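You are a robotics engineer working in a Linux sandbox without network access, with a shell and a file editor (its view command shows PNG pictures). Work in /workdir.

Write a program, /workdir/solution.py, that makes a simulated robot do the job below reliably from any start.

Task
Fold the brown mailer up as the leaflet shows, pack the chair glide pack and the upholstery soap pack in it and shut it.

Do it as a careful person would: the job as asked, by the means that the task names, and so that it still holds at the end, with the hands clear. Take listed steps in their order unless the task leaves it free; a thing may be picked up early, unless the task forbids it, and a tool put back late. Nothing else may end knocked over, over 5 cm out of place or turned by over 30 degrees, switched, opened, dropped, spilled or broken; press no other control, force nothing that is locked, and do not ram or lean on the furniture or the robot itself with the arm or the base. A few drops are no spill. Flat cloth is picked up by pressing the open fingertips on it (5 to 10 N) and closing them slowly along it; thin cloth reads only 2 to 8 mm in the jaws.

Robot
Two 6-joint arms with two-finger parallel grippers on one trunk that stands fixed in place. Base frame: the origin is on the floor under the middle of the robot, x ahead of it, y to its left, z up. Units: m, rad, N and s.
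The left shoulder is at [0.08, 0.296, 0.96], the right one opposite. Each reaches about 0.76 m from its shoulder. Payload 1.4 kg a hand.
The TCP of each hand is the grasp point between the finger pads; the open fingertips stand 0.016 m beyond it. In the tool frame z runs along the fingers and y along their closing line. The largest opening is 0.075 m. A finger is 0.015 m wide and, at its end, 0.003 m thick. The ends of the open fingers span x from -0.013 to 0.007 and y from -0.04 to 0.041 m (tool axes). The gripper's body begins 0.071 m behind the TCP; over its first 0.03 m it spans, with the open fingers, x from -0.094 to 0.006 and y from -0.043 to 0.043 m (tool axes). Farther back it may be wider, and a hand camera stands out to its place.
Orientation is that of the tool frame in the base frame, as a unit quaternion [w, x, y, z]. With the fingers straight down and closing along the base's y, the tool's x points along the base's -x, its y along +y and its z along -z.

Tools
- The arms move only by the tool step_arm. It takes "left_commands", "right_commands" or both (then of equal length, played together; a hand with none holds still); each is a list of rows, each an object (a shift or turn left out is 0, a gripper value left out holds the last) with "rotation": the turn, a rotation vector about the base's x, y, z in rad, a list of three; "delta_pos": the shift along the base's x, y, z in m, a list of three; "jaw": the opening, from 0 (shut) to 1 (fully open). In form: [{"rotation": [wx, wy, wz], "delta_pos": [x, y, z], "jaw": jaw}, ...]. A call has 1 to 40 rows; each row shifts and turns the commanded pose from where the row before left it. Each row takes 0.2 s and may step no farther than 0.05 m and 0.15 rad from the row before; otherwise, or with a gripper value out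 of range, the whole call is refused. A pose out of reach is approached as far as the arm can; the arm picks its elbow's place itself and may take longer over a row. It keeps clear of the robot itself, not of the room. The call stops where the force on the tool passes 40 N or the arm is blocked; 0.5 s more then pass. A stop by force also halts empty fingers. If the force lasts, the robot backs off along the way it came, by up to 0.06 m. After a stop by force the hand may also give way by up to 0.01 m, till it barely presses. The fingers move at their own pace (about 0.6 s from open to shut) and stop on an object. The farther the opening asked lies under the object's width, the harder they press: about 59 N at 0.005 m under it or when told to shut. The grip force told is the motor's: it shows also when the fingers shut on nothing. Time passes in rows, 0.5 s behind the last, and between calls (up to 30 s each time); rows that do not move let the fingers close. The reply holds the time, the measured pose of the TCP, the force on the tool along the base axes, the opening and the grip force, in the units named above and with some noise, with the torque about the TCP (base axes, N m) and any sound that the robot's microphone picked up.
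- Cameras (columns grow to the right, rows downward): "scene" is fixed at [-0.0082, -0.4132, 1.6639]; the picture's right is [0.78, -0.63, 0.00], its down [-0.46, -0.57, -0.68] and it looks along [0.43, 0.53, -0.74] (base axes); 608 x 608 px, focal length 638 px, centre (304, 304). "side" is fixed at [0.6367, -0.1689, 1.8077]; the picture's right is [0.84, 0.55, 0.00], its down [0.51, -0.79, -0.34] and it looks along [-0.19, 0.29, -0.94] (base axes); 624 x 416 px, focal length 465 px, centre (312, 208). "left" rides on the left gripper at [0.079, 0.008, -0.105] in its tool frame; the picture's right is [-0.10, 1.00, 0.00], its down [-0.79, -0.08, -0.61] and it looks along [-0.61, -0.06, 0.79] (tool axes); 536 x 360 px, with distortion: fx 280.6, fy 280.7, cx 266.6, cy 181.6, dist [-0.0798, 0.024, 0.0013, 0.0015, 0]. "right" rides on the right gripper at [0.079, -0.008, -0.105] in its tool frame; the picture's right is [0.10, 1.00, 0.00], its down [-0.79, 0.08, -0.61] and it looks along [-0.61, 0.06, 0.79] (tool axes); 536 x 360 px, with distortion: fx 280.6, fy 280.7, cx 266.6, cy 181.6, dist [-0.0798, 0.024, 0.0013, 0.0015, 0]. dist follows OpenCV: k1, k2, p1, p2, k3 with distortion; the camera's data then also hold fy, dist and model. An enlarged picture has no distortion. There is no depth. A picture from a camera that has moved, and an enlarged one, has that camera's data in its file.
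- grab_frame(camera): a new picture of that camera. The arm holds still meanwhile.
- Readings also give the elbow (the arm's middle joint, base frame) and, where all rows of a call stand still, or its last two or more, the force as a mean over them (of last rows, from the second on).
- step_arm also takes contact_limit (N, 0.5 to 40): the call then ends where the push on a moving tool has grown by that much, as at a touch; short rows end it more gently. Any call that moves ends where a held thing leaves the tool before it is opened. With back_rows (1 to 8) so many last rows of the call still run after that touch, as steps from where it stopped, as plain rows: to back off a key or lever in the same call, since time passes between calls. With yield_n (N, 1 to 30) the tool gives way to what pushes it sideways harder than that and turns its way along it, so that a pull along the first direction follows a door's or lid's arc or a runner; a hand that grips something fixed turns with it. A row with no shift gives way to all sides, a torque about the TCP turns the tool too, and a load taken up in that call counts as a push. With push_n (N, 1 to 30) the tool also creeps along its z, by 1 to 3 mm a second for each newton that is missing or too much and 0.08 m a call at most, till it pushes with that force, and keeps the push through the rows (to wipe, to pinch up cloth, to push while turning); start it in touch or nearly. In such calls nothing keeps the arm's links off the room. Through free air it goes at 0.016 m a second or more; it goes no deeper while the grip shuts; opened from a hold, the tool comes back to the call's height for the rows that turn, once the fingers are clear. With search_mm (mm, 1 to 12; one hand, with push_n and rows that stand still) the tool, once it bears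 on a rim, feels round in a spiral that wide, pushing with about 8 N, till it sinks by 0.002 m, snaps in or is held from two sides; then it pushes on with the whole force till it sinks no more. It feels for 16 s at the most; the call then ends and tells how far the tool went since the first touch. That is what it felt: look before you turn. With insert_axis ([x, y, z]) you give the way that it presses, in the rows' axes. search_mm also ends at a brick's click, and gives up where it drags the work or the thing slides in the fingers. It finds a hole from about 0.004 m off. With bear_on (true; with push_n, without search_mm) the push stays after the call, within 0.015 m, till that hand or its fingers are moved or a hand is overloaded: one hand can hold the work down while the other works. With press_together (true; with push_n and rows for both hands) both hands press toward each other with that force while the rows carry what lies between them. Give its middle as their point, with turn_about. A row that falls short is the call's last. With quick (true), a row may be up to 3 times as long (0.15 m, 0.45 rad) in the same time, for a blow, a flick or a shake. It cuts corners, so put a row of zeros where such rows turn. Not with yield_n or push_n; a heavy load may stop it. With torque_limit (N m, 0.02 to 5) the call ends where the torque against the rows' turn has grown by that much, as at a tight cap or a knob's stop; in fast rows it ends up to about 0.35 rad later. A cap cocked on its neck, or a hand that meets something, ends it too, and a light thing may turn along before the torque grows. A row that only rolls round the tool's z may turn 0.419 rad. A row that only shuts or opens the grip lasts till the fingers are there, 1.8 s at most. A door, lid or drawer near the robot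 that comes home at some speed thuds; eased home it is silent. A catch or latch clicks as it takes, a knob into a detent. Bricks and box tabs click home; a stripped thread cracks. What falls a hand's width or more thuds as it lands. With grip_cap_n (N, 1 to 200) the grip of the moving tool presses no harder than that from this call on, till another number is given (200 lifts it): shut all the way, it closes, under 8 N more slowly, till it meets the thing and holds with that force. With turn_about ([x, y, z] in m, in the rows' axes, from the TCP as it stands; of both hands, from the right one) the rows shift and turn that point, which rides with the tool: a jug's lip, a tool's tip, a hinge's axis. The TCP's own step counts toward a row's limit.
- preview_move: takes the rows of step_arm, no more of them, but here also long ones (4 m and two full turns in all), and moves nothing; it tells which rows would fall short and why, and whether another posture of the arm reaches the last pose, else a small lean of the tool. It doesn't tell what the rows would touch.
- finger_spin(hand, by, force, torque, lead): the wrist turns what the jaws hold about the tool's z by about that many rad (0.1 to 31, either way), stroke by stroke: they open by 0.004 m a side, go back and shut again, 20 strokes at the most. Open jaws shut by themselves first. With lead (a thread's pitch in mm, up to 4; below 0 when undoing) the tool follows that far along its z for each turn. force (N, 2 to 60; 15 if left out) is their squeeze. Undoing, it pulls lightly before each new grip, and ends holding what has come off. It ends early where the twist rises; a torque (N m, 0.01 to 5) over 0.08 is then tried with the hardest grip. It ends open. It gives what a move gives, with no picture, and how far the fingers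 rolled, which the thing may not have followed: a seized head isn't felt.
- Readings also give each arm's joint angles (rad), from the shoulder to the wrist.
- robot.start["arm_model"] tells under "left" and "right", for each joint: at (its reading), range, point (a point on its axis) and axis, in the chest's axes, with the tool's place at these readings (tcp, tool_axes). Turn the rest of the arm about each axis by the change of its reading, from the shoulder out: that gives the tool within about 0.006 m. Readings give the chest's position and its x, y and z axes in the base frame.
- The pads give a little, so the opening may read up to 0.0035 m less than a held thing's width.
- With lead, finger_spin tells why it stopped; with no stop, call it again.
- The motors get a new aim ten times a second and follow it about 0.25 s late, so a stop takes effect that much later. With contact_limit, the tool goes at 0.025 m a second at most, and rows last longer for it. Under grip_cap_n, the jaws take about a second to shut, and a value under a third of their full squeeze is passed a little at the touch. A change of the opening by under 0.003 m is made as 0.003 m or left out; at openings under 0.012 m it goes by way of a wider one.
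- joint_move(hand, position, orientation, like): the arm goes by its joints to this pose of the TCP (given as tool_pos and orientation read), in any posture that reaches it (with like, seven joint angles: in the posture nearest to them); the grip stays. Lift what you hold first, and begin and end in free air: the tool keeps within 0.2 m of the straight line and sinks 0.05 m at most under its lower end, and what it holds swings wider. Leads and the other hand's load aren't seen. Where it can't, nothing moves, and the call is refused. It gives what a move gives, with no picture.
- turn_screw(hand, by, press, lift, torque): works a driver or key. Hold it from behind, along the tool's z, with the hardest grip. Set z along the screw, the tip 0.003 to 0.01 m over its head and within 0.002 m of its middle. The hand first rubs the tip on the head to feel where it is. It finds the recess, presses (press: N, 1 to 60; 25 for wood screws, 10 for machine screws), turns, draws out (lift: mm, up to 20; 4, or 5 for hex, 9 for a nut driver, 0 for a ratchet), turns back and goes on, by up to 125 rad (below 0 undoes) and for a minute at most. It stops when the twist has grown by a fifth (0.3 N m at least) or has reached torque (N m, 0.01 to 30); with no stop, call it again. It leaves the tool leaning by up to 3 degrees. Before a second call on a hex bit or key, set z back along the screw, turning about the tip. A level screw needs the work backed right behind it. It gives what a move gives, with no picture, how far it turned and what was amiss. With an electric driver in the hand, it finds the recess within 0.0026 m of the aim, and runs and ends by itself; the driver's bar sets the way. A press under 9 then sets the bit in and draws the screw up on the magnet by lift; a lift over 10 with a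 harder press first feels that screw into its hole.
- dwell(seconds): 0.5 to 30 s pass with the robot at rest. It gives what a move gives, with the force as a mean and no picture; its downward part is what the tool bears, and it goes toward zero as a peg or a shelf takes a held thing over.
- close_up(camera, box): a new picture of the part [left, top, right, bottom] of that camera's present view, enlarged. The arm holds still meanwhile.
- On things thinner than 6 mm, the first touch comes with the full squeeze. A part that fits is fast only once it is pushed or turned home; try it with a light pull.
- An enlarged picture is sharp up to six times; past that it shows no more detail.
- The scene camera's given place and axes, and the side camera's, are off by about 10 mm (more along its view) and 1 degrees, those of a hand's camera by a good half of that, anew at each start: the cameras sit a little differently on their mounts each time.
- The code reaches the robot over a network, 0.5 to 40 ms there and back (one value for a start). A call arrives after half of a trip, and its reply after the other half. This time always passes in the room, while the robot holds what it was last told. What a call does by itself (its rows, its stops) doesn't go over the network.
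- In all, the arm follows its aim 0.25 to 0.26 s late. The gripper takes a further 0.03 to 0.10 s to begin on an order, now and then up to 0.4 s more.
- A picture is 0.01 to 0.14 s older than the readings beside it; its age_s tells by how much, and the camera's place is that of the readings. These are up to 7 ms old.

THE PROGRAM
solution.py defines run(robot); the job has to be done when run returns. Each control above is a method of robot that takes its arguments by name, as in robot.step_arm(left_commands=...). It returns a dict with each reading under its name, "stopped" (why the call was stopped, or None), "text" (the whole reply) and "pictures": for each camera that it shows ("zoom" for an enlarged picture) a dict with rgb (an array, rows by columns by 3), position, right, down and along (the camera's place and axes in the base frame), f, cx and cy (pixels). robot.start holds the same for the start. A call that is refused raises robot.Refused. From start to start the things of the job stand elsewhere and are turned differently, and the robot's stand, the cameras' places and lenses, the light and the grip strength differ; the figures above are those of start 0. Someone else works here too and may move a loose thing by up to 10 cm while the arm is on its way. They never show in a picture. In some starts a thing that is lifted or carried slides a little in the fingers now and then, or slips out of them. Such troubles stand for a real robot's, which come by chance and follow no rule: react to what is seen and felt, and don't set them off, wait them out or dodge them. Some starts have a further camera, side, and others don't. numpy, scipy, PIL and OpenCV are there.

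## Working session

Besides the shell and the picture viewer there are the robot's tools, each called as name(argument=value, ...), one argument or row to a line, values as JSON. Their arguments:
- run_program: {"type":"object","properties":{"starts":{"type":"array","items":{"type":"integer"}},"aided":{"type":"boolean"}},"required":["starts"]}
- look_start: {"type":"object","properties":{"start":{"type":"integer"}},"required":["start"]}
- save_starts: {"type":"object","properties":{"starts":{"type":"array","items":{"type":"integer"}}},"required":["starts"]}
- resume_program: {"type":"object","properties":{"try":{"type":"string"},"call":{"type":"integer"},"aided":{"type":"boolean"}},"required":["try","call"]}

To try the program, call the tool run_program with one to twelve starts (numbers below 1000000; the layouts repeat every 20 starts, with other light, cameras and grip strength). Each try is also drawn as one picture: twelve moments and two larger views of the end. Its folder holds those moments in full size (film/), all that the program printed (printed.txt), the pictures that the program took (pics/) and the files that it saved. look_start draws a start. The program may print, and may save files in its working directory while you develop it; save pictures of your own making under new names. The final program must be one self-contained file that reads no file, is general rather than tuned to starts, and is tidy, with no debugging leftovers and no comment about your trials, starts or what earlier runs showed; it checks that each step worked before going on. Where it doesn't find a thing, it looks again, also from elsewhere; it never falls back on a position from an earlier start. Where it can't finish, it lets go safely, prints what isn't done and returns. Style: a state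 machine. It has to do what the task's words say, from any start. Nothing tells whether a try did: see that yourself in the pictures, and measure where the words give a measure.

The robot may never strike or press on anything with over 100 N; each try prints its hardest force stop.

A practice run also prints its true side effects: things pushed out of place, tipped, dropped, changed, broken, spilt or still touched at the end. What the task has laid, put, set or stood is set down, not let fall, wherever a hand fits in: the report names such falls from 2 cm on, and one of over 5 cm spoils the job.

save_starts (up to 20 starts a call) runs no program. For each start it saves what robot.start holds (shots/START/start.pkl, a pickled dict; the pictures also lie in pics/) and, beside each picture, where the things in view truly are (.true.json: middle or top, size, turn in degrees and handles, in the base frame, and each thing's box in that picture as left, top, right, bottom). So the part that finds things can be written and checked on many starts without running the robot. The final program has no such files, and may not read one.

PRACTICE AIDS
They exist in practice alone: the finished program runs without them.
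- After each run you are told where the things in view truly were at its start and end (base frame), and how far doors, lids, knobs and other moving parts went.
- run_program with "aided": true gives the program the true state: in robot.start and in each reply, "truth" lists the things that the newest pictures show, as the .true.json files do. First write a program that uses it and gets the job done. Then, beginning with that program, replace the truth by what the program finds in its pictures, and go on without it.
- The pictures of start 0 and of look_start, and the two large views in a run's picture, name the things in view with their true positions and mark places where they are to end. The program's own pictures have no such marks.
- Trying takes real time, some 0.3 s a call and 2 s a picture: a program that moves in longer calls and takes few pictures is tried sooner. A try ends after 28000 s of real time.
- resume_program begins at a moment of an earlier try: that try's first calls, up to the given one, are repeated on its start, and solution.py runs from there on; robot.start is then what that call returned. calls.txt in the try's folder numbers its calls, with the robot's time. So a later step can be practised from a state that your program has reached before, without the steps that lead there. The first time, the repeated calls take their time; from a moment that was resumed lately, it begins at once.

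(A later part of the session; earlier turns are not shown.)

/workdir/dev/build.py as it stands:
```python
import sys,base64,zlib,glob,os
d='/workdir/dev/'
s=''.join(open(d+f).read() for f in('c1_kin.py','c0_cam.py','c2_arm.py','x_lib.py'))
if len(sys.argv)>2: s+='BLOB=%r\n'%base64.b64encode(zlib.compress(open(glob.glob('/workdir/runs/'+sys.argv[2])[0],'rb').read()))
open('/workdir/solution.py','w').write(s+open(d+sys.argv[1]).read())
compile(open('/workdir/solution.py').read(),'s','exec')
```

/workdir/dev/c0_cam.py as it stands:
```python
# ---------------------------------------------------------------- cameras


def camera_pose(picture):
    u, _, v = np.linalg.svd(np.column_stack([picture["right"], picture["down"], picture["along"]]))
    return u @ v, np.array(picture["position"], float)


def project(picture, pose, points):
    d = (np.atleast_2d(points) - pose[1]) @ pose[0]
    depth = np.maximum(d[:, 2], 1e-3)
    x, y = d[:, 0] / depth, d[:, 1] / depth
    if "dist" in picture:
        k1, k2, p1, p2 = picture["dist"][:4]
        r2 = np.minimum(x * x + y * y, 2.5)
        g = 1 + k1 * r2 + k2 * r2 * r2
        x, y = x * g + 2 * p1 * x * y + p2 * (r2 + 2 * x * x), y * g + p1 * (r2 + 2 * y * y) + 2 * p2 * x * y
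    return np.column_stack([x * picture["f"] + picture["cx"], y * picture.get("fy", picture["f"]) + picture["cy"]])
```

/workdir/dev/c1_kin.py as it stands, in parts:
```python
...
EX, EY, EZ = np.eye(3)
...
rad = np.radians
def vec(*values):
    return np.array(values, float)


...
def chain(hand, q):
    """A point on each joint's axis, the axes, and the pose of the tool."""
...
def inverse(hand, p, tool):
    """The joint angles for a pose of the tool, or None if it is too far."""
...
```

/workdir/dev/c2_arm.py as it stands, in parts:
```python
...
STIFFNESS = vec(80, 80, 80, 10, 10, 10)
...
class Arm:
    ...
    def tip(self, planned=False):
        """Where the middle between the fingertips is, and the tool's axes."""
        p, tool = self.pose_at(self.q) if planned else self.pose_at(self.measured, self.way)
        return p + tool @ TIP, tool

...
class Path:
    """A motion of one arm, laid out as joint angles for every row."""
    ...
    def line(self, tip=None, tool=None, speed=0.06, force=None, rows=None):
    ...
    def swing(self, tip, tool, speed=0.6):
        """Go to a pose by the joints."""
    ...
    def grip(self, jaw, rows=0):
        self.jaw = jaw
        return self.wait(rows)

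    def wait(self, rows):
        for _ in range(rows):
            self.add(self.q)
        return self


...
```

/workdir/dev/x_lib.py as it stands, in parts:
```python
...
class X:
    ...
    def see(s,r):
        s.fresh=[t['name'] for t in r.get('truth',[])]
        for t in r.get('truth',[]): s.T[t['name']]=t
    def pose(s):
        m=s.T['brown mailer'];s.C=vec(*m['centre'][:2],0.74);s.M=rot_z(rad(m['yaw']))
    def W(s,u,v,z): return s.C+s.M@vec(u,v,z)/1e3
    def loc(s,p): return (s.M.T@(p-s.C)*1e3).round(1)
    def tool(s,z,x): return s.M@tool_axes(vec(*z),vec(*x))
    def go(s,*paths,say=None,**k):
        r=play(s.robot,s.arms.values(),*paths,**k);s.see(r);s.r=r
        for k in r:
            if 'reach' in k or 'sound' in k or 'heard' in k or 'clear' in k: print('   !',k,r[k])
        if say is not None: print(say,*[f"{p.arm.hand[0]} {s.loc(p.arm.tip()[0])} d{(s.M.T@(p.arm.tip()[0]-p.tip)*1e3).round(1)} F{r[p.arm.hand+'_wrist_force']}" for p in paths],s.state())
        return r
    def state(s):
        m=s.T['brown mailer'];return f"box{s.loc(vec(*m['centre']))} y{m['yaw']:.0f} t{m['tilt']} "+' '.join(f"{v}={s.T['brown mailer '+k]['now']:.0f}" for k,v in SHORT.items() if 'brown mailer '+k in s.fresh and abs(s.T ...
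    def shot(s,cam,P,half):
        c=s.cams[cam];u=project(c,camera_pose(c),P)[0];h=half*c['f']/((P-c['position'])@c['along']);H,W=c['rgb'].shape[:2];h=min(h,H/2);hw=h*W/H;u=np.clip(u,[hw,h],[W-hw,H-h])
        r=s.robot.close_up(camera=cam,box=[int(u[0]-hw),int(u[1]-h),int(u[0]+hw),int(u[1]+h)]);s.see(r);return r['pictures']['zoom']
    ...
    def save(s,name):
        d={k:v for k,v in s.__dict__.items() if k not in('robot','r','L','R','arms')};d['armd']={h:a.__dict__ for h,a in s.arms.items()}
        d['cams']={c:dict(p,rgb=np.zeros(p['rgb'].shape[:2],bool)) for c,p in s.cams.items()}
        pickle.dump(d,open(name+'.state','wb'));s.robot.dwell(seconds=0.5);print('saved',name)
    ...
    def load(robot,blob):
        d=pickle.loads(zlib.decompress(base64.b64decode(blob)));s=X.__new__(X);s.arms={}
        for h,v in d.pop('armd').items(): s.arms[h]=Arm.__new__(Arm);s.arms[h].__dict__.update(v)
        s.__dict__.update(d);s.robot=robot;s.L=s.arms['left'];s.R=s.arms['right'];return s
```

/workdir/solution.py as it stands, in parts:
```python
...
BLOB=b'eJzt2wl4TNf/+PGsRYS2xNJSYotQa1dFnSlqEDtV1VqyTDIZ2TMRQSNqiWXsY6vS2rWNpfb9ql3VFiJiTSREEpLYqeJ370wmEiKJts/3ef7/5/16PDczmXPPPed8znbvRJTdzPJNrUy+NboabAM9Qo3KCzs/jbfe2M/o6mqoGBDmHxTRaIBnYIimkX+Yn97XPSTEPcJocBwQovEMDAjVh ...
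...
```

```bash
cd /workdir/dev; cat > e3.py <<'E'
def run(robot):
    x=X.load(robot,BLOB);L,R=x.L,x.R;rng=np.random.default_rng(0);log=[]
    STIFFNESS[3]=80
    def pr(r):
        q=L.measured;P,A,p,_=chain('left',q);print('    e',((q-inverse('left',*L.told))*1e3).round(),'tau',(np.cross(A,p-P)@r['left_mean force']+A@r['left_ft_torque']).round(2))
    for tl in (x.tool((0,0.5,-0.87),(-1,0,0)),x.tool((0.4,0.,-0.87),(0,-1,0))):
        x.go(Path(L).line(x.W(-35,-135,60),tl,speed=.15).line(x.W(-35,-135,15)).wait(3));print(L.q);pr(x.go(Path(L).wait(3),say='z15'))
        for z in(5,0,-3):
            x.go(Path(L).line(x.W(-35,-135,z)).wait(2));pr(x.go(Path(L).wait(3),say=f'z{z}'))
        for i in range(16):
            L.trim=rng.normal(size=6)*[.008,.006,.006,.01,.03,.04]
            r=x.go(Path(L).wait(5));log.append((inverse('left',*L.told),L.measured,r['left_mean force'],r['left_ft_torque']))
        L.trim*=0
        x.go(Path(L).line(force=[0,0,0],rows=2).line(x.W(-35,-135,60)))
    T=[];E=[]
    for aim,q,F,t in log:
        P,A,p,_=chain('left',q);T.append(np.cross(A,p-P)@F+A@t);E.append(q-aim)
    T,E=np.array(T),np.array(E)
    for j in range(6):
        A=np.c_[E[:,j],np.ones(len(E))];c=np.linalg.lstsq(A,T[:,j],rcond=None)[0];print(j,c,(T[:,j]-A@c).std().round(2),E[:,j].std().round(4))
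    pickle.dump(log,open('log.pkl','wb'))
E
python3 build.py e3.py '005*/cal.state'
```

```text
(no output)
```

resume_program(
  try="005_start9",
  call=45,
)

```text
start 9: the program crashed; ended at 118 s after 5 calls; force stops 1, the hardest at 40 N; side effects: none; picture: runs/008_start9/film.png
truly, at the start (base frame, m): brown mailer middle [0.471, 0.198, 0.742], turned -90.0 degrees; chair glide pack middle [0.703, -0.254, 0.749], turned -159.0 degrees; brown mailer inside top [0.475, 0.198, 0.743], turned -90.0 degrees; upholstery soap pack middle [0.686, -0.116, 0.749], turned -6.0 degrees; green cloth middle [0.403, 0.527, 0.763], its own corners [[0.314, 0.554, 0.742], [0.399, 0.488, 0.741], [0.333, 0.481, 0.747], [0.495, 0.652, 0.745]], 22% lying open; brown mailer left front ear middle [0.385, 0.313, 0.742], turned to -0.0 degrees (shut 90.0, open 0.0); brown mailer left inner wall middle [0.472, 0.392, 0.741], turned to 0.0 degrees (shut 90.0, open 0.0); white tray middle [0.435, -0.235, 0.752], turned -90.0 degrees; brown mailer left wall top middle [0.471, 0.357, 0.742], turned to 0.0 degrees (shut 90.0, open 0.0); teal lint roller middle [0.55, 0.455, 0.832], turned -90.0 degrees; brown mailer left outer wall middle [0.471, 0.323, 0.742], turned to -0.0 degrees (shut 90.0, open 0.0); sticky roll middle [0.55, 0.555, 0.79], turned -90.0 degrees; brown mailer front wall middle [0.383, 0.198, 0.742], turned to 0.0 degrees (shut 90.0, open 0.0); brown mailer left back ear middle [0.558, 0.312, 0.742], turned to 0.0 degrees (shut 90.0, open 0.0); clear cover middle [0.635, 0.525, 0.8], turned -90.0 degrees
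truly, at the end (base frame, m): brown mailer middle [0.471, 0.198, 0.741], turned -90.0 degrees; chair glide pack middle [0.703, -0.254, 0.749], turned -159.0 degrees; brown mailer inside top [0.475, 0.198, 0.743], turned -90.0 degrees; upholstery soap pack middle [0.686, -0.116, 0.749], turned -6.0 degrees; brown mailer front wall middle [0.383, 0.198, 0.742], turned to 0.0 degrees (shut 90.0, open 0.0); brown mailer left front ear middle [0.385, 0.313, 0.742], turned to 0.0 degrees (shut 90.0, open 0.0); brown mailer right front ear middle [0.384, 0.083, 0.742], turned to 0.0 degrees (shut 90.0, open 0.0); brown mailer left outer wall middle [0.471, 0.323, 0.742], turned to 0.0 degrees (shut 90.0, open 0.0); brown mailer left wall top middle [0.471, 0.357, 0.742], turned to 0.0 degrees (shut 90.0, open 0.0); brown mailer left inner wall middle [0.472, 0.392, 0.742], turned to 0.0 degrees (shut 90.0, open 0.0); brown mailer right outer wall middle [0.47, 0.073, 0.742], turned to 0.0 degrees (shut 90.0, open 0.0); white tray middle [0.435, -0.235, 0.752], turned -90.0 degrees; brown mailer back wall middle [0.559, 0.197, 0.742], turned to 0.0 degrees (shut 90.0, open 0.0); brown mailer left back ear middle [0.558, 0.312, 0.742], turned to 0.0 degrees (shut 90.0, open 0.0); brown mailer right wall top middle [0.47, 0.038, 0.742], turned to -0.0 degrees (shut 90.0, open 0.0); brown mailer right inner wall middle [0.47, 0.003, 0.742], turned to -0.0 degrees (shut 90.0, open 0.0)
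truly, parts that move: brown mailer left front ear turns from 90 (shut) to 0 (open) degrees: -0 at the start, -0 to -0 on the way, 0 at the end; brown mailer left inner wall turns from 90 (shut) to 0 (open) degrees: 0 at the start, 0 to 0 on the way, 0 at the end; brown mailer left wall top turns from 90 (shut) to 0 (open) degrees: 0 at the start, 0 to 0 on the way, 0 at the end; brown mailer left outer wall turns from 90 (shut) to 0 (open) degrees: -0 at the start, -0 to -0 on the way, 0 at the end; brown mailer front wall turns from 90 (shut) to 0 (open) degrees: 0 at the start, 0 to 0 on the way, 0 at the end; brown mailer left back ear turns from 90 (shut) to 0 (open) degrees: 0 at the start, 0 to 0 on the way, 0 at the end; brown mailer back wall turns from 90 (shut) to 0 (open) degrees: 0 at the start, 0 to 0 on the way, 0 at the end; brown mailer right outer wall turns from 90 (shut) to 0 (open) degrees: 0 at the start, 0 to 0 on the way, 0 at the end
[ 0.5466  0.2363  2.7714 -0.3744  1.7986 -1.0644]
z15 l [ -38.1 -139.4   13.3] d[-3.1 -4.4 -1.7] F[1.6, 0.1, 3.2] box[0. 0. 1.] y-90 t0 
    e [ -4. -20.  -7.  25.  -3.   7.] tau [-0.23 -0.89 -0.74 -0.32  0.39 -0.13]
z5 l [ -39.5 -140.6    3.2] d[-4.5 -5.6 -1.8] F[0.2, -1.0, 3.8] box[0. 0. 1.] y-90 t0 
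    e [ -6. -22.  -2.  24.  -6.   2.] tau [ 0.06 -0.88 -0.73 -0.34  0.2  -0.05]
Traceback (most recent call last):
  File "solution.py", line 444, in run
    x.go(Path(L).line(x.W(-35,-135,z)).wait(2));pr(x.go(Path(L).wait(3),say=f'z{z}'))
    ~~~~^^^^^^^^^^^^^^^^^^^^^^^^^^^^^^^^^^^^^^^
  File "solution.py", line 385, in go
    r=play(s.robot,s.arms.values(),*paths,**k);s.see(r);s.r=r
  File "solution.py", line 305, in play
    raise Unfinished("a motion was stopped: " + reply["stopped"])
<run_path>.Unfinished: a motion was stopped: stopped in row 3 (left hand): the force on the tool passed its limit at 40 N (the readings are from after the stop); the commanded pose is now the measured one
```

```bash
cd /workdir/dev; cat > e3.py <<'E'
def run(robot):
    x=X.load(robot,BLOB);L,R=x.L,x.R;rng=np.random.default_rng(0);log=[]
    tl=x.tool((0,0,-1),(0,-1,0))
    x.go(Path(L).line(x.W(0,0,60),tl,speed=.15).line(x.W(0,0,3),speed=.03).line(force=[0,0,-14],rows=4).wait(3),say='dn')
    for F in([5,0,-14],[-5,0,-14],[0,5,-14],[0,-5,-14],[0,0,-14]):
        r=x.go(Path(L).line(force=F,rows=3).wait(6),say=str(F))
        q=L.measured;P,A,p,_=chain('left',q);print('    e',((q-inverse('left',*L.told))*1e3).round(),'tau',(np.cross(A,p-P)@r['left_mean force']+A@r['left_ft_torque']).round(2),r['left_ft_torque'])
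    for i in range(30):
        L.trim=rng.normal(size=6)*[.015,.01,.01,.06,.06,.06]
        r=x.go(Path(L).wait(5));log.append((inverse('left',*L.told),L.measured,r['left_mean force'],r['left_ft_torque']))
    L.trim*=0
    x.go(Path(L).line(force=[0,0,0],rows=2).line(x.W(0,0,60)))
    T=[];E=[]
    for aim,q,F,t in log:
        P,A,p,_=chain('left',q);T.append(np.cross(A,p-P)@F+A@t);E.append(q-aim)
    T,E=np.array(T),np.array(E)
    for j in range(6):
        A=np.c_[E[:,j],np.ones(len(E))];c=np.linalg.lstsq(A,T[:,j],rcond=None)[0];print(j,c,(T[:,j]-A@c).std().round(2),E[:,j].std().round(4))
    pickle.dump(log,open('log.pkl','wb'))
E
python3 build.py e3.py '005*/cal.state'
```

```text
(no output)
```

resume_program(
  try="005_start9",
  call=45,
)

```text
start 9: the program ran to its end; ended at 174 s after 37 calls; force stops 0; side effects: none; picture: runs/009_start9/film.png
truly, at the start (base frame, m): brown mailer middle [0.471, 0.198, 0.742], turned -90.0 degrees; chair glide pack middle [0.703, -0.254, 0.749], turned -159.0 degrees; brown mailer inside top [0.475, 0.198, 0.743], turned -90.0 degrees; upholstery soap pack middle [0.686, -0.116, 0.749], turned -6.0 degrees; green cloth middle [0.403, 0.527, 0.763], its own corners [[0.314, 0.554, 0.742], [0.399, 0.488, 0.741], [0.333, 0.481, 0.747], [0.495, 0.652, 0.745]], 22% lying open; brown mailer left front ear middle [0.385, 0.313, 0.742], turned to -0.0 degrees (shut 90.0, open 0.0); brown mailer left inner wall middle [0.472, 0.392, 0.741], turned to 0.0 degrees (shut 90.0, open 0.0); white tray middle [0.435, -0.235, 0.752], turned -90.0 degrees; brown mailer left wall top middle [0.471, 0.357, 0.742], turned to 0.0 degrees (shut 90.0, open 0.0); teal lint roller middle [0.55, 0.455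, 0.832], turned -90.0 degrees; brown mailer left outer wall middle [0.471, 0.323, 0.742], turned to -0.0 degrees (shut 90.0, open 0.0); sticky roll middle [0.55, 0.555, 0.79], turned -90.0 degrees; brown mailer front wall middle [0.383, 0.198, 0.742], turned to 0.0 degrees (shut 90.0, open 0.0); brown mailer left back ear middle [0.558, 0.312, 0.742], turned to 0.0 degrees (shut 90.0, open 0.0); clear cover middle [0.635, 0.525, 0.8], turned -90.0 degrees
truly, at the end (base frame, m): brown mailer middle [0.471, 0.197, 0.741], turned -90.0 degrees; chair glide pack middle [0.703, -0.254, 0.749], turned -159.0 degrees; brown mailer inside top [0.475, 0.197, 0.743], turned -90.0 degrees; upholstery soap pack middle [0.686, -0.116, 0.749], turned -6.0 degrees; brown mailer front wall middle [0.383, 0.198, 0.742], turned to 0.0 degrees (shut 90.0, open 0.0); brown mailer back wall middle [0.559, 0.197, 0.742], turned to 0.0 degrees (shut 90.0, open 0.0); brown mailer right outer wall middle [0.47, 0.072, 0.742], turned to 0.0 degrees (shut 90.0, open 0.0); brown mailer left outer wall middle [0.471, 0.322, 0.742], turned to 0.0 degrees (shut 90.0, open 0.0); brown mailer right front ear middle [0.384, 0.083, 0.742], turned to 0.0 degrees (shut 90.0, open 0.0); brown mailer left front ear middle [0.384, 0.313, 0.742], turned to 0.0 degrees (shut 90.0, open 0.0); brown mailer right back ear middle [0.557, 0.082, 0.742], turned to 0.0 degrees (shut 90.0, open 0.0); brown mailer left back ear middle [0.558, 0.312, 0.742], turned to 0.0 degrees (shut 90.0, open 0.0); brown mailer right wall top middle [0.47, 0.038, 0.742], turned to -0.0 degrees (shut 90.0, open 0.0); brown mailer left wall top middle [0.471, 0.357, 0.742], turned to -0.0 degrees (shut 90.0, open 0.0); brown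 mailer lid middle [0.645, 0.197, 0.742], turned to -0.0 degrees (shut 90.0, open 0.0); brown mailer right inner wall middle [0.47, 0.003, 0.742], turned to -0.0 degrees (shut 90.0, open 0.0)
truly, parts that move: brown mailer left front ear turns from 90 (shut) to 0 (open) degrees: -0 at the start, -0 to -0 on the way, 0 at the end; brown mailer left inner wall turns from 90 (shut) to 0 (open) degrees: 0 at the start, 0 to 0 on the way, -0 at the end; brown mailer left wall top turns from 90 (shut) to 0 (open) degrees: 0 at the start, 0 to 0 on the way, -0 at the end; brown mailer left outer wall turns from 90 (shut) to 0 (open) degrees: -0 at the start, -0 to -0 on the way, 0 at the end; brown mailer front wall turns from 90 (shut) to 0 (open) degrees: 0 at the start, 0 to 0 on the way, 0 at the end; brown mailer left back ear turns from 90 (shut) to 0 (open) degrees: 0 at the start, 0 to 0 on the way, 0 at the end; brown mailer back wall turns from 90 (shut) to 0 (open) degrees: 0 at the start, 0 to 0 on the way, 0 at the end; brown mailer right outer wall turns from 90 (shut) to 0 (open) degrees: 0 at the start, 0 to 0 on the way, 0 at the end
dn l [-0.8 -1.2  0.9] d[-0.8 -1.2 -2.1] F[3.3, -0.3, 15.5] box[0. 0. 1.] y-90 t0 
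[5, 0, -14] l [-2.9  0.1  0.7] d[-2.9  0.1 -2.3] F[-2.6, 0.5, 15.6] box[0. 0. 1.] y-90 t0 
    e [ -2. -75. -17. 171. -27.  -2.] tau [ 0.13 -5.4  -1.54  1.55 -0.28 -0.02] [0.04, 0.25, -0.03]
[-5, 0, -14] l [-0.5 -5.3  0.2] d[-0.5 -5.3 -2.8] F[6.7, -0.1, 15.8] box[0. 0. 1.] y-90 t0 
    e [ -9. -98. -63. -65.   6.  -2.] tau [-0.73 -7.6  -5.1  -0.84  0.07  0.  ] [0.07, -0.04, -0.02]
[0, 5, -14] l [-5.  -0.7  0.9] d[-5.  -0.7 -2.1] F[2.3, -3.5, 16.1] box[0. 0. 1.] y-90 t0 
    e [ 14. -90. -47.  25. -93.  17.] tau [ 1.18 -6.84 -3.99 -0.1  -0.8   0.16] [-0.06, 0.16, -0.03]
[0, -5, -14] l [ 2.6 -1.7  0.9] d[ 2.6 -1.7 -2.1] F[0.5, 4.9, 16.3] box[0. 0. 1.] y-90 t0 
    e [-26. -84. -37.  76.  70. -20.] tau [-1.99 -6.33 -2.77  0.78  0.66 -0.17] [0.18, 0.08, 0.0]
[0, 0, -14] l [-0.4 -1.3  0.8] d[-0.4 -1.3 -2.2] F[-2.0, 0.5, 15.7] box[0. 0. 1.] y-90 t0 
    e [ -3. -87. -42.  50. -10.  -2.] tau [-0.26 -6.18 -2.47  0.94 -0.1  -0.05] [0.04, 0.01, -0.03]
0 [63.2249  0.0692] 0.22 0.0086
1 [14.5972 -5.4448] 0.8 0.0082
2 [64.5993 -0.8004] 0.93 0.0082
3 [6.0368 0.2216] 0.67 0.0575
4 [ 6.864  -0.0446] 0.14 0.0312
5 [7.3935 0.0227] 0.05 0.0181
```

```bash
cd /workdir/dev; cat > e2.py <<'E'
def run(robot):
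    x=X.load(robot,BLOB);L,R=x.L,x.R
    tl=x.tool((0,0.2,-0.98),(-1,0,0));u=-35
    x.go(Path(L).line(x.W(u,-126,40),tl,speed=.15).wait(2))
    tr=x.tool((-.42,.15,-0.9),(0.3,-1,0))
    x.go(Path(R).swing(x.W(115,-10,60),tr).line(x.W(115,-10,3)).line(force=[0,0,-8],rows=3).wait(2),say='hold')
    x.go(Path(L).line(x.W(u,-125,8)).line(x.W(u,-125,0),speed=.015).line(force=[0,0,-1],rows=2).wait(2),say='down')
    x.go(Path(L).line(x.W(u,-121,0),force=x.M@[0,3,-1],rows=5).wait(3),say='in')
    pic=robot.grab_frame(camera='left')
    def arc(th,r): return x.W(u,-56.5-r*np.cos(rad(th)),1.5+r*np.sin(rad(th)))
    x.go(Path(L).line(x.W(u,-121,3),force=x.M@[0,3,0],rows=3).wait(2),say='lift')
    pic=robot.grab_frame(camera='left')
    x.go(Path(L).line(x.W(u,-119,10),force=x.M@[0,2,0],rows=4).wait(2),say='lift')
    pic=robot.grab_frame(camera='left')
    x.go(Path(L).line(arc(30,50),force=[0,0,0],speed=0.03).wait(2),say='30')
    pic=robot.grab_frame(camera='left')
    for th in(60,90,115,140):
        x.go(Path(L).line(arc(th-12,50),speed=0.04).line(arc(th,50),speed=0.04).wait(2),say=f'{th}')
        if th in(90,140): x.shot('side',x.W(0,-60,40),0.15)
        p=Path(L)
        for t in np.arange(th,max(20,th-90),-20): p.line(arc(t,50))
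        x.go(p.wait(3),say=' back')
    x.see(robot.dwell(seconds=20));print(x.state())
    x.go(Path(L).line(x.W(u,-130,60)))
    x.shot('side',x.W(0,60,0),0.27);print(x.state())
    x.save('a')
E
python3 build.py e2.py '005*/cal.state'
```

```text
(no output)
```

resume_program(
  try="005_start9",
  call=45,
  aided=true,
)

```text
start 9: the program ran to its end; ended at 171 s after 25 calls; force stops 0; side effects: mailer right side is still touched; picture: runs/010_start9/film.png
truly, at the start (base frame, m): brown mailer middle [0.471, 0.198, 0.742], turned -90.0 degrees; chair glide pack middle [0.703, -0.254, 0.749], turned -159.0 degrees; brown mailer inside top [0.475, 0.198, 0.743], turned -90.0 degrees; upholstery soap pack middle [0.686, -0.116, 0.749], turned -6.0 degrees; green cloth middle [0.403, 0.527, 0.763], its own corners [[0.314, 0.554, 0.742], [0.399, 0.488, 0.741], [0.333, 0.481, 0.747], [0.495, 0.652, 0.745]], 22% lying open; brown mailer left front ear middle [0.385, 0.313, 0.742], turned to -0.0 degrees (shut 90.0, open 0.0); brown mailer left inner wall middle [0.472, 0.392, 0.741], turned to 0.0 degrees (shut 90.0, open 0.0); white tray middle [0.435, -0.235, 0.752], turned -90.0 degrees; brown mailer left wall top middle [0.471, 0.357, 0.742], turned to 0.0 degrees (shut 90.0, open 0.0); teal lint roller middle [0.55, 0.455, 0.832], turned -90.0 degrees; brown mailer left outer wall middle [0.471, 0.323, 0.742], turned to -0.0 degrees (shut 90.0, open 0.0); sticky roll middle [0.55, 0.555, 0.79], turned -90.0 degrees; brown mailer front wall middle [0.383, 0.198, 0.742], turned to 0.0 degrees (shut 90.0, open 0.0); brown mailer left back ear middle [0.558, 0.312, 0.742], turned to 0.0 degrees (shut 90.0, open 0.0); clear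 cover middle [0.635, 0.525, 0.8], turned -90.0 degrees
truly, at the end (base frame, m): brown mailer middle [0.471, 0.198, 0.741], turned -90.0 degrees; chair glide pack middle [0.703, -0.254, 0.749], turned -159.0 degrees; brown mailer inside top [0.475, 0.198, 0.743], turned -90.0 degrees; upholstery soap pack middle [0.686, -0.116, 0.749], turned -6.0 degrees; brown mailer right outer wall middle [0.47, 0.073, 0.741], turned to -0.0 degrees (shut 90.0, open 0.0); brown mailer right wall top middle [0.47, 0.038, 0.741], turned to 0.3 degrees (shut 90.0, open 0.0); brown mailer right inner wall middle [0.47, 0.004, 0.742], turned to -0.0 degrees (shut 90.0, open 0.0); brown mailer right front ear middle [0.384, 0.083, 0.742], turned to 0.0 degrees (shut 90.0, open 0.0); brown mailer front wall middle [0.383, 0.198, 0.742], turned to 0.2 degrees (shut 90.0, open 0.0); brown mailer right back ear middle [0.557, 0.082, 0.742], turned to 0.0 degrees (shut 90.0, open 0.0); brown mailer left front ear middle [0.385, 0.313, 0.742], turned to -0.0 degrees (shut 90.0, open 0.0); brown mailer back wall middle [0.559, 0.197, 0.742], turned to -0.0 degrees (shut 90.0, open 0.0); brown mailer left outer wall middle [0.472, 0.323, 0.742], turned to -0.0 degrees (shut 90.0, open 0.0); brown mailer right lid wing middle [0.645, 0.092, 0.742], turned to 0.0 degrees (shut 90.0, open 0.0); brown mailer left wall top middle [0.472, 0.358, 0.742], turned to -0.0 degrees (shut 90.0, open 0.0); brown mailer left inner wall middle [0.472, 0.392, 0.742], turned to -0.0 degrees (shut 90.0, open 0.0)
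truly, parts that move: brown mailer left front ear turns from 90 (shut) to 0 (open) degrees: -0 at the start, -0 to -0 on the way, -0 at the end; brown mailer left inner wall turns from 90 (shut) to 0 (open) degrees: 0 at the start, 0 to 0 on the way, -0 at the end; brown mailer left wall top turns from 90 (shut) to 0 (open) degrees: 0 at the start, 0 to 0 on the way, -0 at the end; brown mailer left outer wall turns from 90 (shut) to 0 (open) degrees: -0 at the start, -0 to -0 on the way, -0 at the end; brown mailer front wall turns from 90 (shut) to 0 (open) degrees: 0 at the start, 0 to 0.2 on the way, 0.2 at the end; brown mailer left back ear turns from 90 (shut) to 0 (open) degrees: 0 at the start, 0 to 0 on the way, 0 at the end; brown mailer back wall turns from 90 (shut) to 0 (open) degrees: 0 at the start, 0 to 0 on the way, -0 at the end; brown mailer right outer wall turns from 90 (shut) to 0 (open) degrees: 0 at the start, 0 to 0 on the way, -0 at the end
hold r [118.5 -13.8   3.9] d[ 3.5 -3.8  0.9] F[4.3, 1.3, 13.8] box[0. 0. 1.] y-90 t0 
down l [ -36.3 -128.6   -0.1] d[-1.3 -3.6 -0.1] F[0.7, 0.3, 6.2] box[0. 0. 1.] y-90 t0 
in l [ -34.7 -121.     0.9] d[ 0.3 -0.   0.9] F[-7.5, 1.5, 1.9] box[0. 0. 1.] y-90 t0 
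lift l [ -26.3 -102.2   11.6] d[ 8.7 18.8  8.6] F[0.4, -1.3, -3.2] box[0. 0. 1.] y-90 t0 
lift l [ -28.3 -103.2   16.6] d[ 6.7 15.8  6.6] F[-1.1, -0.4, -3.5] box[0. 0. 1.] y-90 t0 
30 l [ -35.1 -102.5   26.9] d[-0.1 -2.7  0.4] F[-0.8, -0.6, -3.8] box[0. 0. 1.] y-90 t0 
60 l [-34.9 -84.6  44.8] d[ 0.1 -3.1  0. ] F[-5.6, 1.0, 0.8] box[0. 0. 1.] y-90 t0 
 back l [-36.3 -95.9  34.7] d[-1.3 -1.1  1. ] F[5.5, -0.3, -2.3] box[0. 0. 1.] y-90 t0 
90 l [-35.2 -59.6  51.5] d[-0.2 -3.1  0. ] F[-5.4, 1.1, 1.2] box[0. 0. 1.] y-90 t0 
 back l [ -37.4 -102.2   26.5] d[-2.4 -2.4 -0. ] F[1.4, 1.2, 2.8] box[0. 0. 1.] y-90 t0 
115 l [-34.8 -38.9  47.5] d[ 0.2 -3.5  0.7] F[-5.8, 1.4, 0.6] box[0. 0. 1.] y-90 t0 
 back l [ -37.  -101.    29.8] d[-2.  -3.5 -0.4] F[1.2, 0.7, 2.7] box[0. 0. 1.] y-90 t0 
140 l [-33.9 -19.4  35.1] d[ 1.1 -1.2  1.4] F[-6.0, 0.7, 1.1] box[0. 0. 1.] y-90 t0 
 back l [-36.6 -83.1  45.7] d[-1.6 -1.6  0.9] F[5.2, -0.5, -1.4] box[0. 0. 1.] y-90 t0 
box[0. 0. 1.] y-90 t0 
box[0. 0. 1.] y-90 t0 
saved a
```

```bash
cd /workdir/dev; cat > e2.py <<'E'
def run(robot):
    x=X.load(robot,BLOB);L,R=x.L,x.R
    tr=x.tool((-.42,.15,-0.9),(0.3,-1,0))
    x.go(Path(R).swing(x.W(115,-10,60),tr).line(x.W(115,-10,3)).line(force=[0,0,-12],rows=3).wait(2),say='hold')
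    for u,jaw,al,push in((-35,.6,15,3),(-35,.6,15,7),(-35,0,12,7),(-35,.6,30,4)):
        print('---',jaw,al,push)
        a=rad(al);tl=x.tool((0,np.sin(a),-np.cos(a)),(-1,0,0));off=x.M@vec(0,np.cos(a),np.sin(a))*(jaw*0.0375)+EZ*0.002*np.sin(a)
        W=lambda u,v,z:x.W(u,v,z)+off
        x.go(Path(L).grip(jaw).line(W(u,-124,30),tl,speed=.15,force=[0,0,0]).line(W(u,-123,8)).line(W(u,-123,1),speed=.015).wait(2),say='down')
        x.go(Path(L).line(W(u,-120,0),force=x.M@[0,push,-1.5],rows=6).wait(3),say='in')
        robot.close_up(camera='left',box=[90,100,440,280])
        for fz in(0,1,2):
            x.go(Path(L).line(force=x.M@[0,push,fz],rows=2).wait(2),say=f'lift {fz}')
            if x.loc(L.tip()[0]-off)[2]>5: break
        robot.close_up(camera='left',box=[90,100,440,280])
        x.go(Path(L).line(W(u,-124,30),force=[0,0,0]))
        if x.T['brown mailer front wall']['now']>3: break
    print(x.state())
E
python3 build.py e2.py '005*/cal.state'
```

```text
(no output)
```

resume_program(
  try="005_start9",
  call=45,
  aided=true,
)

```text
start 9: the program ran to its end; ended at 150 s after 29 calls; force stops 0; side effects: mailer right side is still touched; picture: runs/011_start9/film.png
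truly, at the start (base frame, m): brown mailer middle [0.471, 0.198, 0.742], turned -90.0 degrees; chair glide pack middle [0.703, -0.254, 0.749], turned -159.0 degrees; brown mailer inside top [0.475, 0.198, 0.743], turned -90.0 degrees; upholstery soap pack middle [0.686, -0.116, 0.749], turned -6.0 degrees; green cloth middle [0.403, 0.527, 0.763], its own corners [[0.314, 0.554, 0.742], [0.399, 0.488, 0.741], [0.333, 0.481, 0.747], [0.495, 0.652, 0.745]], 22% lying open; brown mailer left front ear middle [0.385, 0.313, 0.742], turned to -0.0 degrees (shut 90.0, open 0.0); brown mailer left inner wall middle [0.472, 0.392, 0.741], turned to 0.0 degrees (shut 90.0, open 0.0); white tray middle [0.435, -0.235, 0.752], turned -90.0 degrees; brown mailer left wall top middle [0.471, 0.357, 0.742], turned to 0.0 degrees (shut 90.0, open 0.0); teal lint roller middle [0.55, 0.455, 0.832], turned -90.0 degrees; brown mailer left outer wall middle [0.471, 0.323, 0.742], turned to -0.0 degrees (shut 90.0, open 0.0); sticky roll middle [0.55, 0.555, 0.79], turned -90.0 degrees; brown mailer front wall middle [0.383, 0.198, 0.742], turned to 0.0 degrees (shut 90.0, open 0.0); brown mailer left back ear middle [0.558, 0.312, 0.742], turned to 0.0 degrees (shut 90.0, open 0.0); clear cover middle [0.635, 0.525, 0.8], turned -90.0 degrees
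truly, at the end (base frame, m): brown mailer middle [0.477, 0.197, 0.741], turned -92.0 degrees; chair glide pack middle [0.703, -0.254, 0.749], turned -159.0 degrees; brown mailer inside top [0.481, 0.197, 0.743], turned -92.0 degrees; upholstery soap pack middle [0.686, -0.116, 0.749], turned -6.0 degrees; brown mailer right outer wall middle [0.471, 0.072, 0.741], turned to -0.0 degrees (shut 90.0, open 0.0); brown mailer right wall top middle [0.47, 0.037, 0.741], turned to 0.3 degrees (shut 90.0, open 0.0); brown mailer front wall middle [0.389, 0.201, 0.742], turned to 0.8 degrees (shut 90.0, open 0.0); brown mailer right inner wall middle [0.468, 0.003, 0.742], turned to -0.0 degrees (shut 90.0, open 0.0); brown mailer right front ear middle [0.385, 0.086, 0.742], turned to 0.4 degrees (shut 90.0, open 0.0); brown mailer right back ear middle [0.558, 0.078, 0.742], turned to 0.5 degrees (shut 90.0, open 0.0); brown mailer left front ear middle [0.395, 0.315, 0.742], turned to 0.0 degrees (shut 90.0, open 0.0); brown mailer left outer wall middle [0.482, 0.322, 0.742], turned to -0.0 degrees (shut 90.0, open 0.0); brown mailer back wall middle [0.565, 0.193, 0.742], turned to -0.0 degrees (shut 90.0, open 0.0); brown mailer left wall top middle [0.484, 0.357, 0.742], turned to 0.0 degrees (shut 90.0, open 0.0); brown mailer right lid wing middle [0.647, 0.084, 0.742], turned to 0.6 degrees (shut 90.0, open 0.0); brown mailer left inner wall middle [0.485, 0.391, 0.742], turned to -0.0 degrees (shut 90.0, open 0.0)
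truly, parts that move: brown mailer left front ear turns from 90 (shut) to 0 (open) degrees: -0 at the start, -0 to -0 on the way, 0 at the end; brown mailer left inner wall turns from 90 (shut) to 0 (open) degrees: 0 at the start, 0 to 0 on the way, -0 at the end; brown mailer left wall top turns from 90 (shut) to 0 (open) degrees: 0 at the start, 0 to 0 on the way, 0 at the end; brown mailer left outer wall turns from 90 (shut) to 0 (open) degrees: -0 at the start, -0 to -0 on the way, -0 at the end; brown mailer front wall turns from 90 (shut) to 0 (open) degrees: 0 at the start, 0 to 1 on the way, 0.8 at the end; brown mailer left back ear turns from 90 (shut) to 0 (open) degrees: 0 at the start, 0 to 0 on the way, 0 at the end; brown mailer back wall turns from 90 (shut) to 0 (open) degrees: 0 at the start, 0 to 0 on the way, -0 at the end; brown mailer right outer wall turns from 90 (shut) to 0 (open) degrees: 0 at the start, 0 to 0.4 on the way, -0 at the end
hold r [119.  -14.5   1.9] d[ 4.  -4.5 -1.1] F[-0.3, -2.2, 17.2] box[0. 0. 1.] y-90 t0 
--- 0.6 15 3
down l [ -35.8 -102.7    7.5] d[-0.8 -1.4  0.2] F[0.9, -0.5, 3.3] box[0. 0. 1.] y-90 t0 
in l [-34.9 -97.6   6.5] d[0.1 0.6 0.2] F[-9.1, 2.2, 3.6] box[0. 0. 1.] y-90 t0 
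lift 0 l [-35.2 -97.5   6.6] d[-0.2  0.7  0.3] F[-6.3, 1.1, 2.1] box[0. 0. 1.] y-90 t0 
lift 1 l [-34.8 -96.7   7. ] d[0.2 1.6 0.6] F[-7.2, 1.1, 1.6] box[0. 0. 1.] y-90 t0 
lift 2 l [-34.8 -96.7   7. ] d[0.2 1.6 0.6] F[-9.4, 2.4, 1.3] box[0. 0. 2.] y-90 t0 
--- 0.6 15 7
down l [ -35.4 -103.1    7.1] d[-0.4 -1.8 -0.3] F[0.2, -0.7, 2.9] box[0. 0. 2.] y-90 t0 F=1
in l [-34.9 -95.4   7.8] d[0.1 2.8 1.5] F[-12.6, 2.4, 4.5] box[0. 0. 1.] y-90 t0 
lift 0 l [-35.8 -93.    8.6] d[-0.8  5.3  2.3] F[-10.5, 2.0, 1.0] box[1. 2. 2.] y-91 t0 
lift 1 l [-36.4 -90.9   9.8] d[-1.4  7.4  3.5] F[-11.3, 3.1, 0.8] box[1. 4. 2.] y-92 t0 
lift 2 l [-37.8 -88.9  10.4] d[-2.8  9.3  4.1] F[-9.2, 1.6, 1.1] box[1. 6. 2.] y-92 t0 
--- 0 12 7
down l [ -37.1 -125.1    1.5] d[-2.1 -2.1  0.1] F[1.3, -0.2, 4.0] box[1. 6. 1.] y-92 t0 
in l [-17.  -68.1  20.4] d[18.  51.9 20. ] F[-4.5, 0.0, 1.1] box[1. 6. 1.] y-92 t0 
lift 0 l [-16.7 -65.2  21.8] d[18.3 54.8 21.3] F[-3.8, 0.9, 1.3] box[1. 6. 1.] y-92 t0 
--- 0.6 30 4
down l [ -37.6 -107.4   11.9] d[-2.6 -3.8 -1.3] F[0.7, -0.1, 3.5] box[1. 6. 1.] y-92 t0 
in l [-25.5 -79.3  23.6] d[ 9.5 21.2 11.4] F[-2.1, 0.8, 2.2] box[1. 6. 1.] y-92 t0 
lift 0 l [-24.2 -76.8  25.5] d[10.7 23.7 13.2] F[-4.1, 0.4, 1.7] box[1. 6. 1.] y-92 t0 
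box[1. 6. 1.] y-92 t0
```

```bash
cd /workdir/dev; cat > e2.py <<'E'
def run(robot):
    x=X.load(robot,BLOB);L,R=x.L,x.R
    tr=x.tool((-.42,.15,-0.9),(0.3,-1,0))
    x.go(Path(R).swing(x.W(75,0,60),tr).line(x.W(75,0,3)).line(force=[0,0,-14],rows=3).wait(2),say='hold')
    for u,jaw,al,push in((-45,.6,15,3),(-45,.6,30,2),(-45,.6,10,5)):
        print('---',jaw,al,push);x.pose()
        a=rad(al);tl=x.tool((0,np.sin(a),-np.cos(a)),(-1,0,0));off=x.M@vec(0,np.cos(a),np.sin(a))*(jaw*0.0375)+EZ*0.002*np.sin(a)
        W=lambda u,v,z:x.W(u,v,z)+off
        x.go(Path(L).grip(jaw).line(W(u,-124,30),tl,speed=.15,force=[0,0,0]).line(W(u,-123,8)).line(W(u,-123,1),speed=.015).wait(2),say='down')
        x.go(Path(L).line(W(u,-120,0),force=x.M@[0,push,-1.5],rows=6).wait(3),say='in')
        robot.close_up(camera='left',box=[90,100,440,280])
        for z in(1,3,6,10):
            x.go(Path(L).line(W(u,-120,z),force=x.M@[0,push,0],rows=3).wait(2),say=f'lift {z}')
            if x.loc(L.tip()[0]-off)[2]>5: break
        robot.close_up(camera='left',box=[90,100,440,280])
        x.go(Path(L).line(W(u,-124,30),force=[0,0,0]))
        if x.T['brown mailer front wall']['now']>3: break
    print(x.state())
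E
python3 build.py e2.py '005*/cal.state'
```

```text
(no output)
```

resume_program(
  try="005_start9",
  call=45,
  aided=true,
)

```text
start 9: the program ran to its end; ended at 145 s after 23 calls; force stops 0; side effects: mailer is still touched; picture: runs/012_start9/film.png
truly, at the start (base frame, m): brown mailer middle [0.471, 0.198, 0.742], turned -90.0 degrees; chair glide pack middle [0.703, -0.254, 0.749], turned -159.0 degrees; brown mailer inside top [0.475, 0.198, 0.743], turned -90.0 degrees; upholstery soap pack middle [0.686, -0.116, 0.749], turned -6.0 degrees; green cloth middle [0.403, 0.527, 0.763], its own corners [[0.314, 0.554, 0.742], [0.399, 0.488, 0.741], [0.333, 0.481, 0.747], [0.495, 0.652, 0.745]], 22% lying open; brown mailer left front ear middle [0.385, 0.313, 0.742], turned to -0.0 degrees (shut 90.0, open 0.0); brown mailer left inner wall middle [0.472, 0.392, 0.741], turned to 0.0 degrees (shut 90.0, open 0.0); white tray middle [0.435, -0.235, 0.752], turned -90.0 degrees; brown mailer left wall top middle [0.471, 0.357, 0.742], turned to 0.0 degrees (shut 90.0, open 0.0); teal lint roller middle [0.55, 0.455, 0.832], turned -90.0 degrees; brown mailer left outer wall middle [0.471, 0.323, 0.742], turned to -0.0 degrees (shut 90.0, open 0.0); sticky roll middle [0.55, 0.555, 0.79], turned -90.0 degrees; brown mailer front wall middle [0.383, 0.198, 0.742], turned to 0.0 degrees (shut 90.0, open 0.0); brown mailer left back ear middle [0.558, 0.312, 0.742], turned to 0.0 degrees (shut 90.0, open 0.0); clear cover middle [0.635, 0.525, 0.8], turned -90.0 degrees
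truly, at the end (base frame, m): brown mailer middle [0.471, 0.198, 0.741], turned -91.0 degrees; chair glide pack middle [0.703, -0.254, 0.749], turned -159.0 degrees; brown mailer inside top [0.475, 0.198, 0.743], turned -91.0 degrees; upholstery soap pack middle [0.686, -0.116, 0.749], turned -6.0 degrees; brown mailer right outer wall middle [0.47, 0.073, 0.742], turned to 0.0 degrees (shut 90.0, open 0.0); brown mailer front wall middle [0.384, 0.198, 0.742], turned to 0.3 degrees (shut 90.0, open 0.0); brown mailer right wall top middle [0.47, 0.038, 0.742], turned to -0.0 degrees (shut 90.0, open 0.0); brown mailer right front ear middle [0.384, 0.084, 0.742], turned to 0.0 degrees (shut 90.0, open 0.0); brown mailer left front ear middle [0.386, 0.313, 0.742], turned to 0.0 degrees (shut 90.0, open 0.0); brown mailer right back ear middle [0.557, 0.082, 0.742], turned to 0.0 degrees (shut 90.0, open 0.0); brown mailer right inner wall middle [0.47, 0.004, 0.742], turned to -0.0 degrees (shut 90.0, open 0.0); brown mailer back wall middle [0.559, 0.197, 0.742], turned to 0.0 degrees (shut 90.0, open 0.0); brown mailer left outer wall middle [0.472, 0.323, 0.742], turned to 0.0 degrees (shut 90.0, open 0.0); brown mailer left wall top middle [0.473, 0.358, 0.742], turned to -0.0 degrees (shut 90.0, open 0.0); brown mailer right lid wing middle [0.645, 0.091, 0.742], turned to 0.0 degrees (shut 90.0, open 0.0); brown mailer left inner wall middle [0.473, 0.392, 0.742], turned to -0.0 degrees (shut 90.0, open 0.0)
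truly, parts that move: brown mailer left front ear turns from 90 (shut) to 0 (open) degrees: -0 at the start, -0 to -0 on the way, 0 at the end; brown mailer left inner wall turns from 90 (shut) to 0 (open) degrees: 0 at the start, 0 to 0 on the way, -0 at the end; brown mailer left wall top turns from 90 (shut) to 0 (open) degrees: 0 at the start, 0 to 0 on the way, -0 at the end; brown mailer left outer wall turns from 90 (shut) to 0 (open) degrees: -0 at the start, -0 to -0 on the way, 0 at the end; brown mailer front wall turns from 90 (shut) to 0 (open) degrees: 0 at the start, 0 to 4.4 on the way, 0.3 at the end; brown mailer left back ear turns from 90 (shut) to 0 (open) degrees: 0 at the start, 0 to 0 on the way, 0 at the end; brown mailer back wall turns from 90 (shut) to 0 (open) degrees: 0 at the start, 0 to 0 on the way, 0 at the end; brown mailer right outer wall turns from 90 (shut) to 0 (open) degrees: 0 at the start, 0 to 0 on the way, 0 at the end
hold r [78.9 -5.9  1.4] d[ 3.9 -5.9 -1.6] F[-3.4, -4.1, 18.4] box[0. 0. 1.] y-90 t0 
--- 0.6 15 3
down l [ -45.9 -102.7    7.1] d[-0.9 -1.4 -0.3] F[0.9, -0.5, 3.3] box[0. 0. 1.] y-90 t0 
in l [-44.4 -97.9   6.3] d[ 0.6  0.3 -0. ] F[-7.9, 0.5, 4.3] box[0. 0. 1.] y-90 t0 
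lift 1 l [-44.2 -96.5   8.2] d[0.8 1.8 0.8] F[-2.7, 0.0, -5.1] box[0. 0. 1.] y-90 t0 
lift 3 l [-44.3 -96.8   9.5] d[0.7 1.5 0.2] F[-3.7, 0.2, -4.6] box[0. 0. 1.] y-90 t0 F=2
lift 6 l [-37.1 -77.9  22.2] d[ 7.9 20.4  9.9] F[-0.1, -0.7, -2.7] box[0. 0. 1.] y-90 t0 
--- 0.6 30 2
down l [ -47.  -107.2   12.1] d[-2.  -3.7 -1.1] F[0.3, 0.4, 3.9] box[0. 0. 1.] y-90 t0 
in l [ -45.  -100.6   12.2] d[-0.  -0.1 -0. ] F[-4.6, -0.8, 3.6] box[0. 0. 1.] y-90 t0 
lift 1 l [-40.7 -91.6  20.7] d[4.3 8.9 7.4] F[-0.1, -1.2, -4.1] box[0. 0. 1.] y-90 t0 
--- 0.6 10 5
down l [ -45.5 -103.4    5.8] d[-0.5 -2.6  0.5] F[0.2, -0.8, 3.5] box[0. 0. 1.] y-90 t0 
in l [-44.8 -96.4   5.1] d[0.2 1.4 0.8] F[-9.9, 0.8, 3.7] box[0. 0. 1.] y-90 t0 
lift 1 l [-44.6 -95.2   6.4] d[0.4 2.7 1.1] F[-5.2, -1.3, -5.2] box[0. 0. 1.] y-90 t0 F=1
lift 3 l [-44.7 -95.4   7.6] d[0.3 2.5 0.4] F[-4.8, -1.1, -5.3] box[0. 0. 1.] y-90 t0 F=2
lift 6 l [-44.6 -95.3  10. ] d[ 0.4  2.6 -0.3] F[-3.3, -0.2, -6.8] box[0. 0. 1.] y-90 t0 F=4
box[0. 0. 1.] y-91 t0
```

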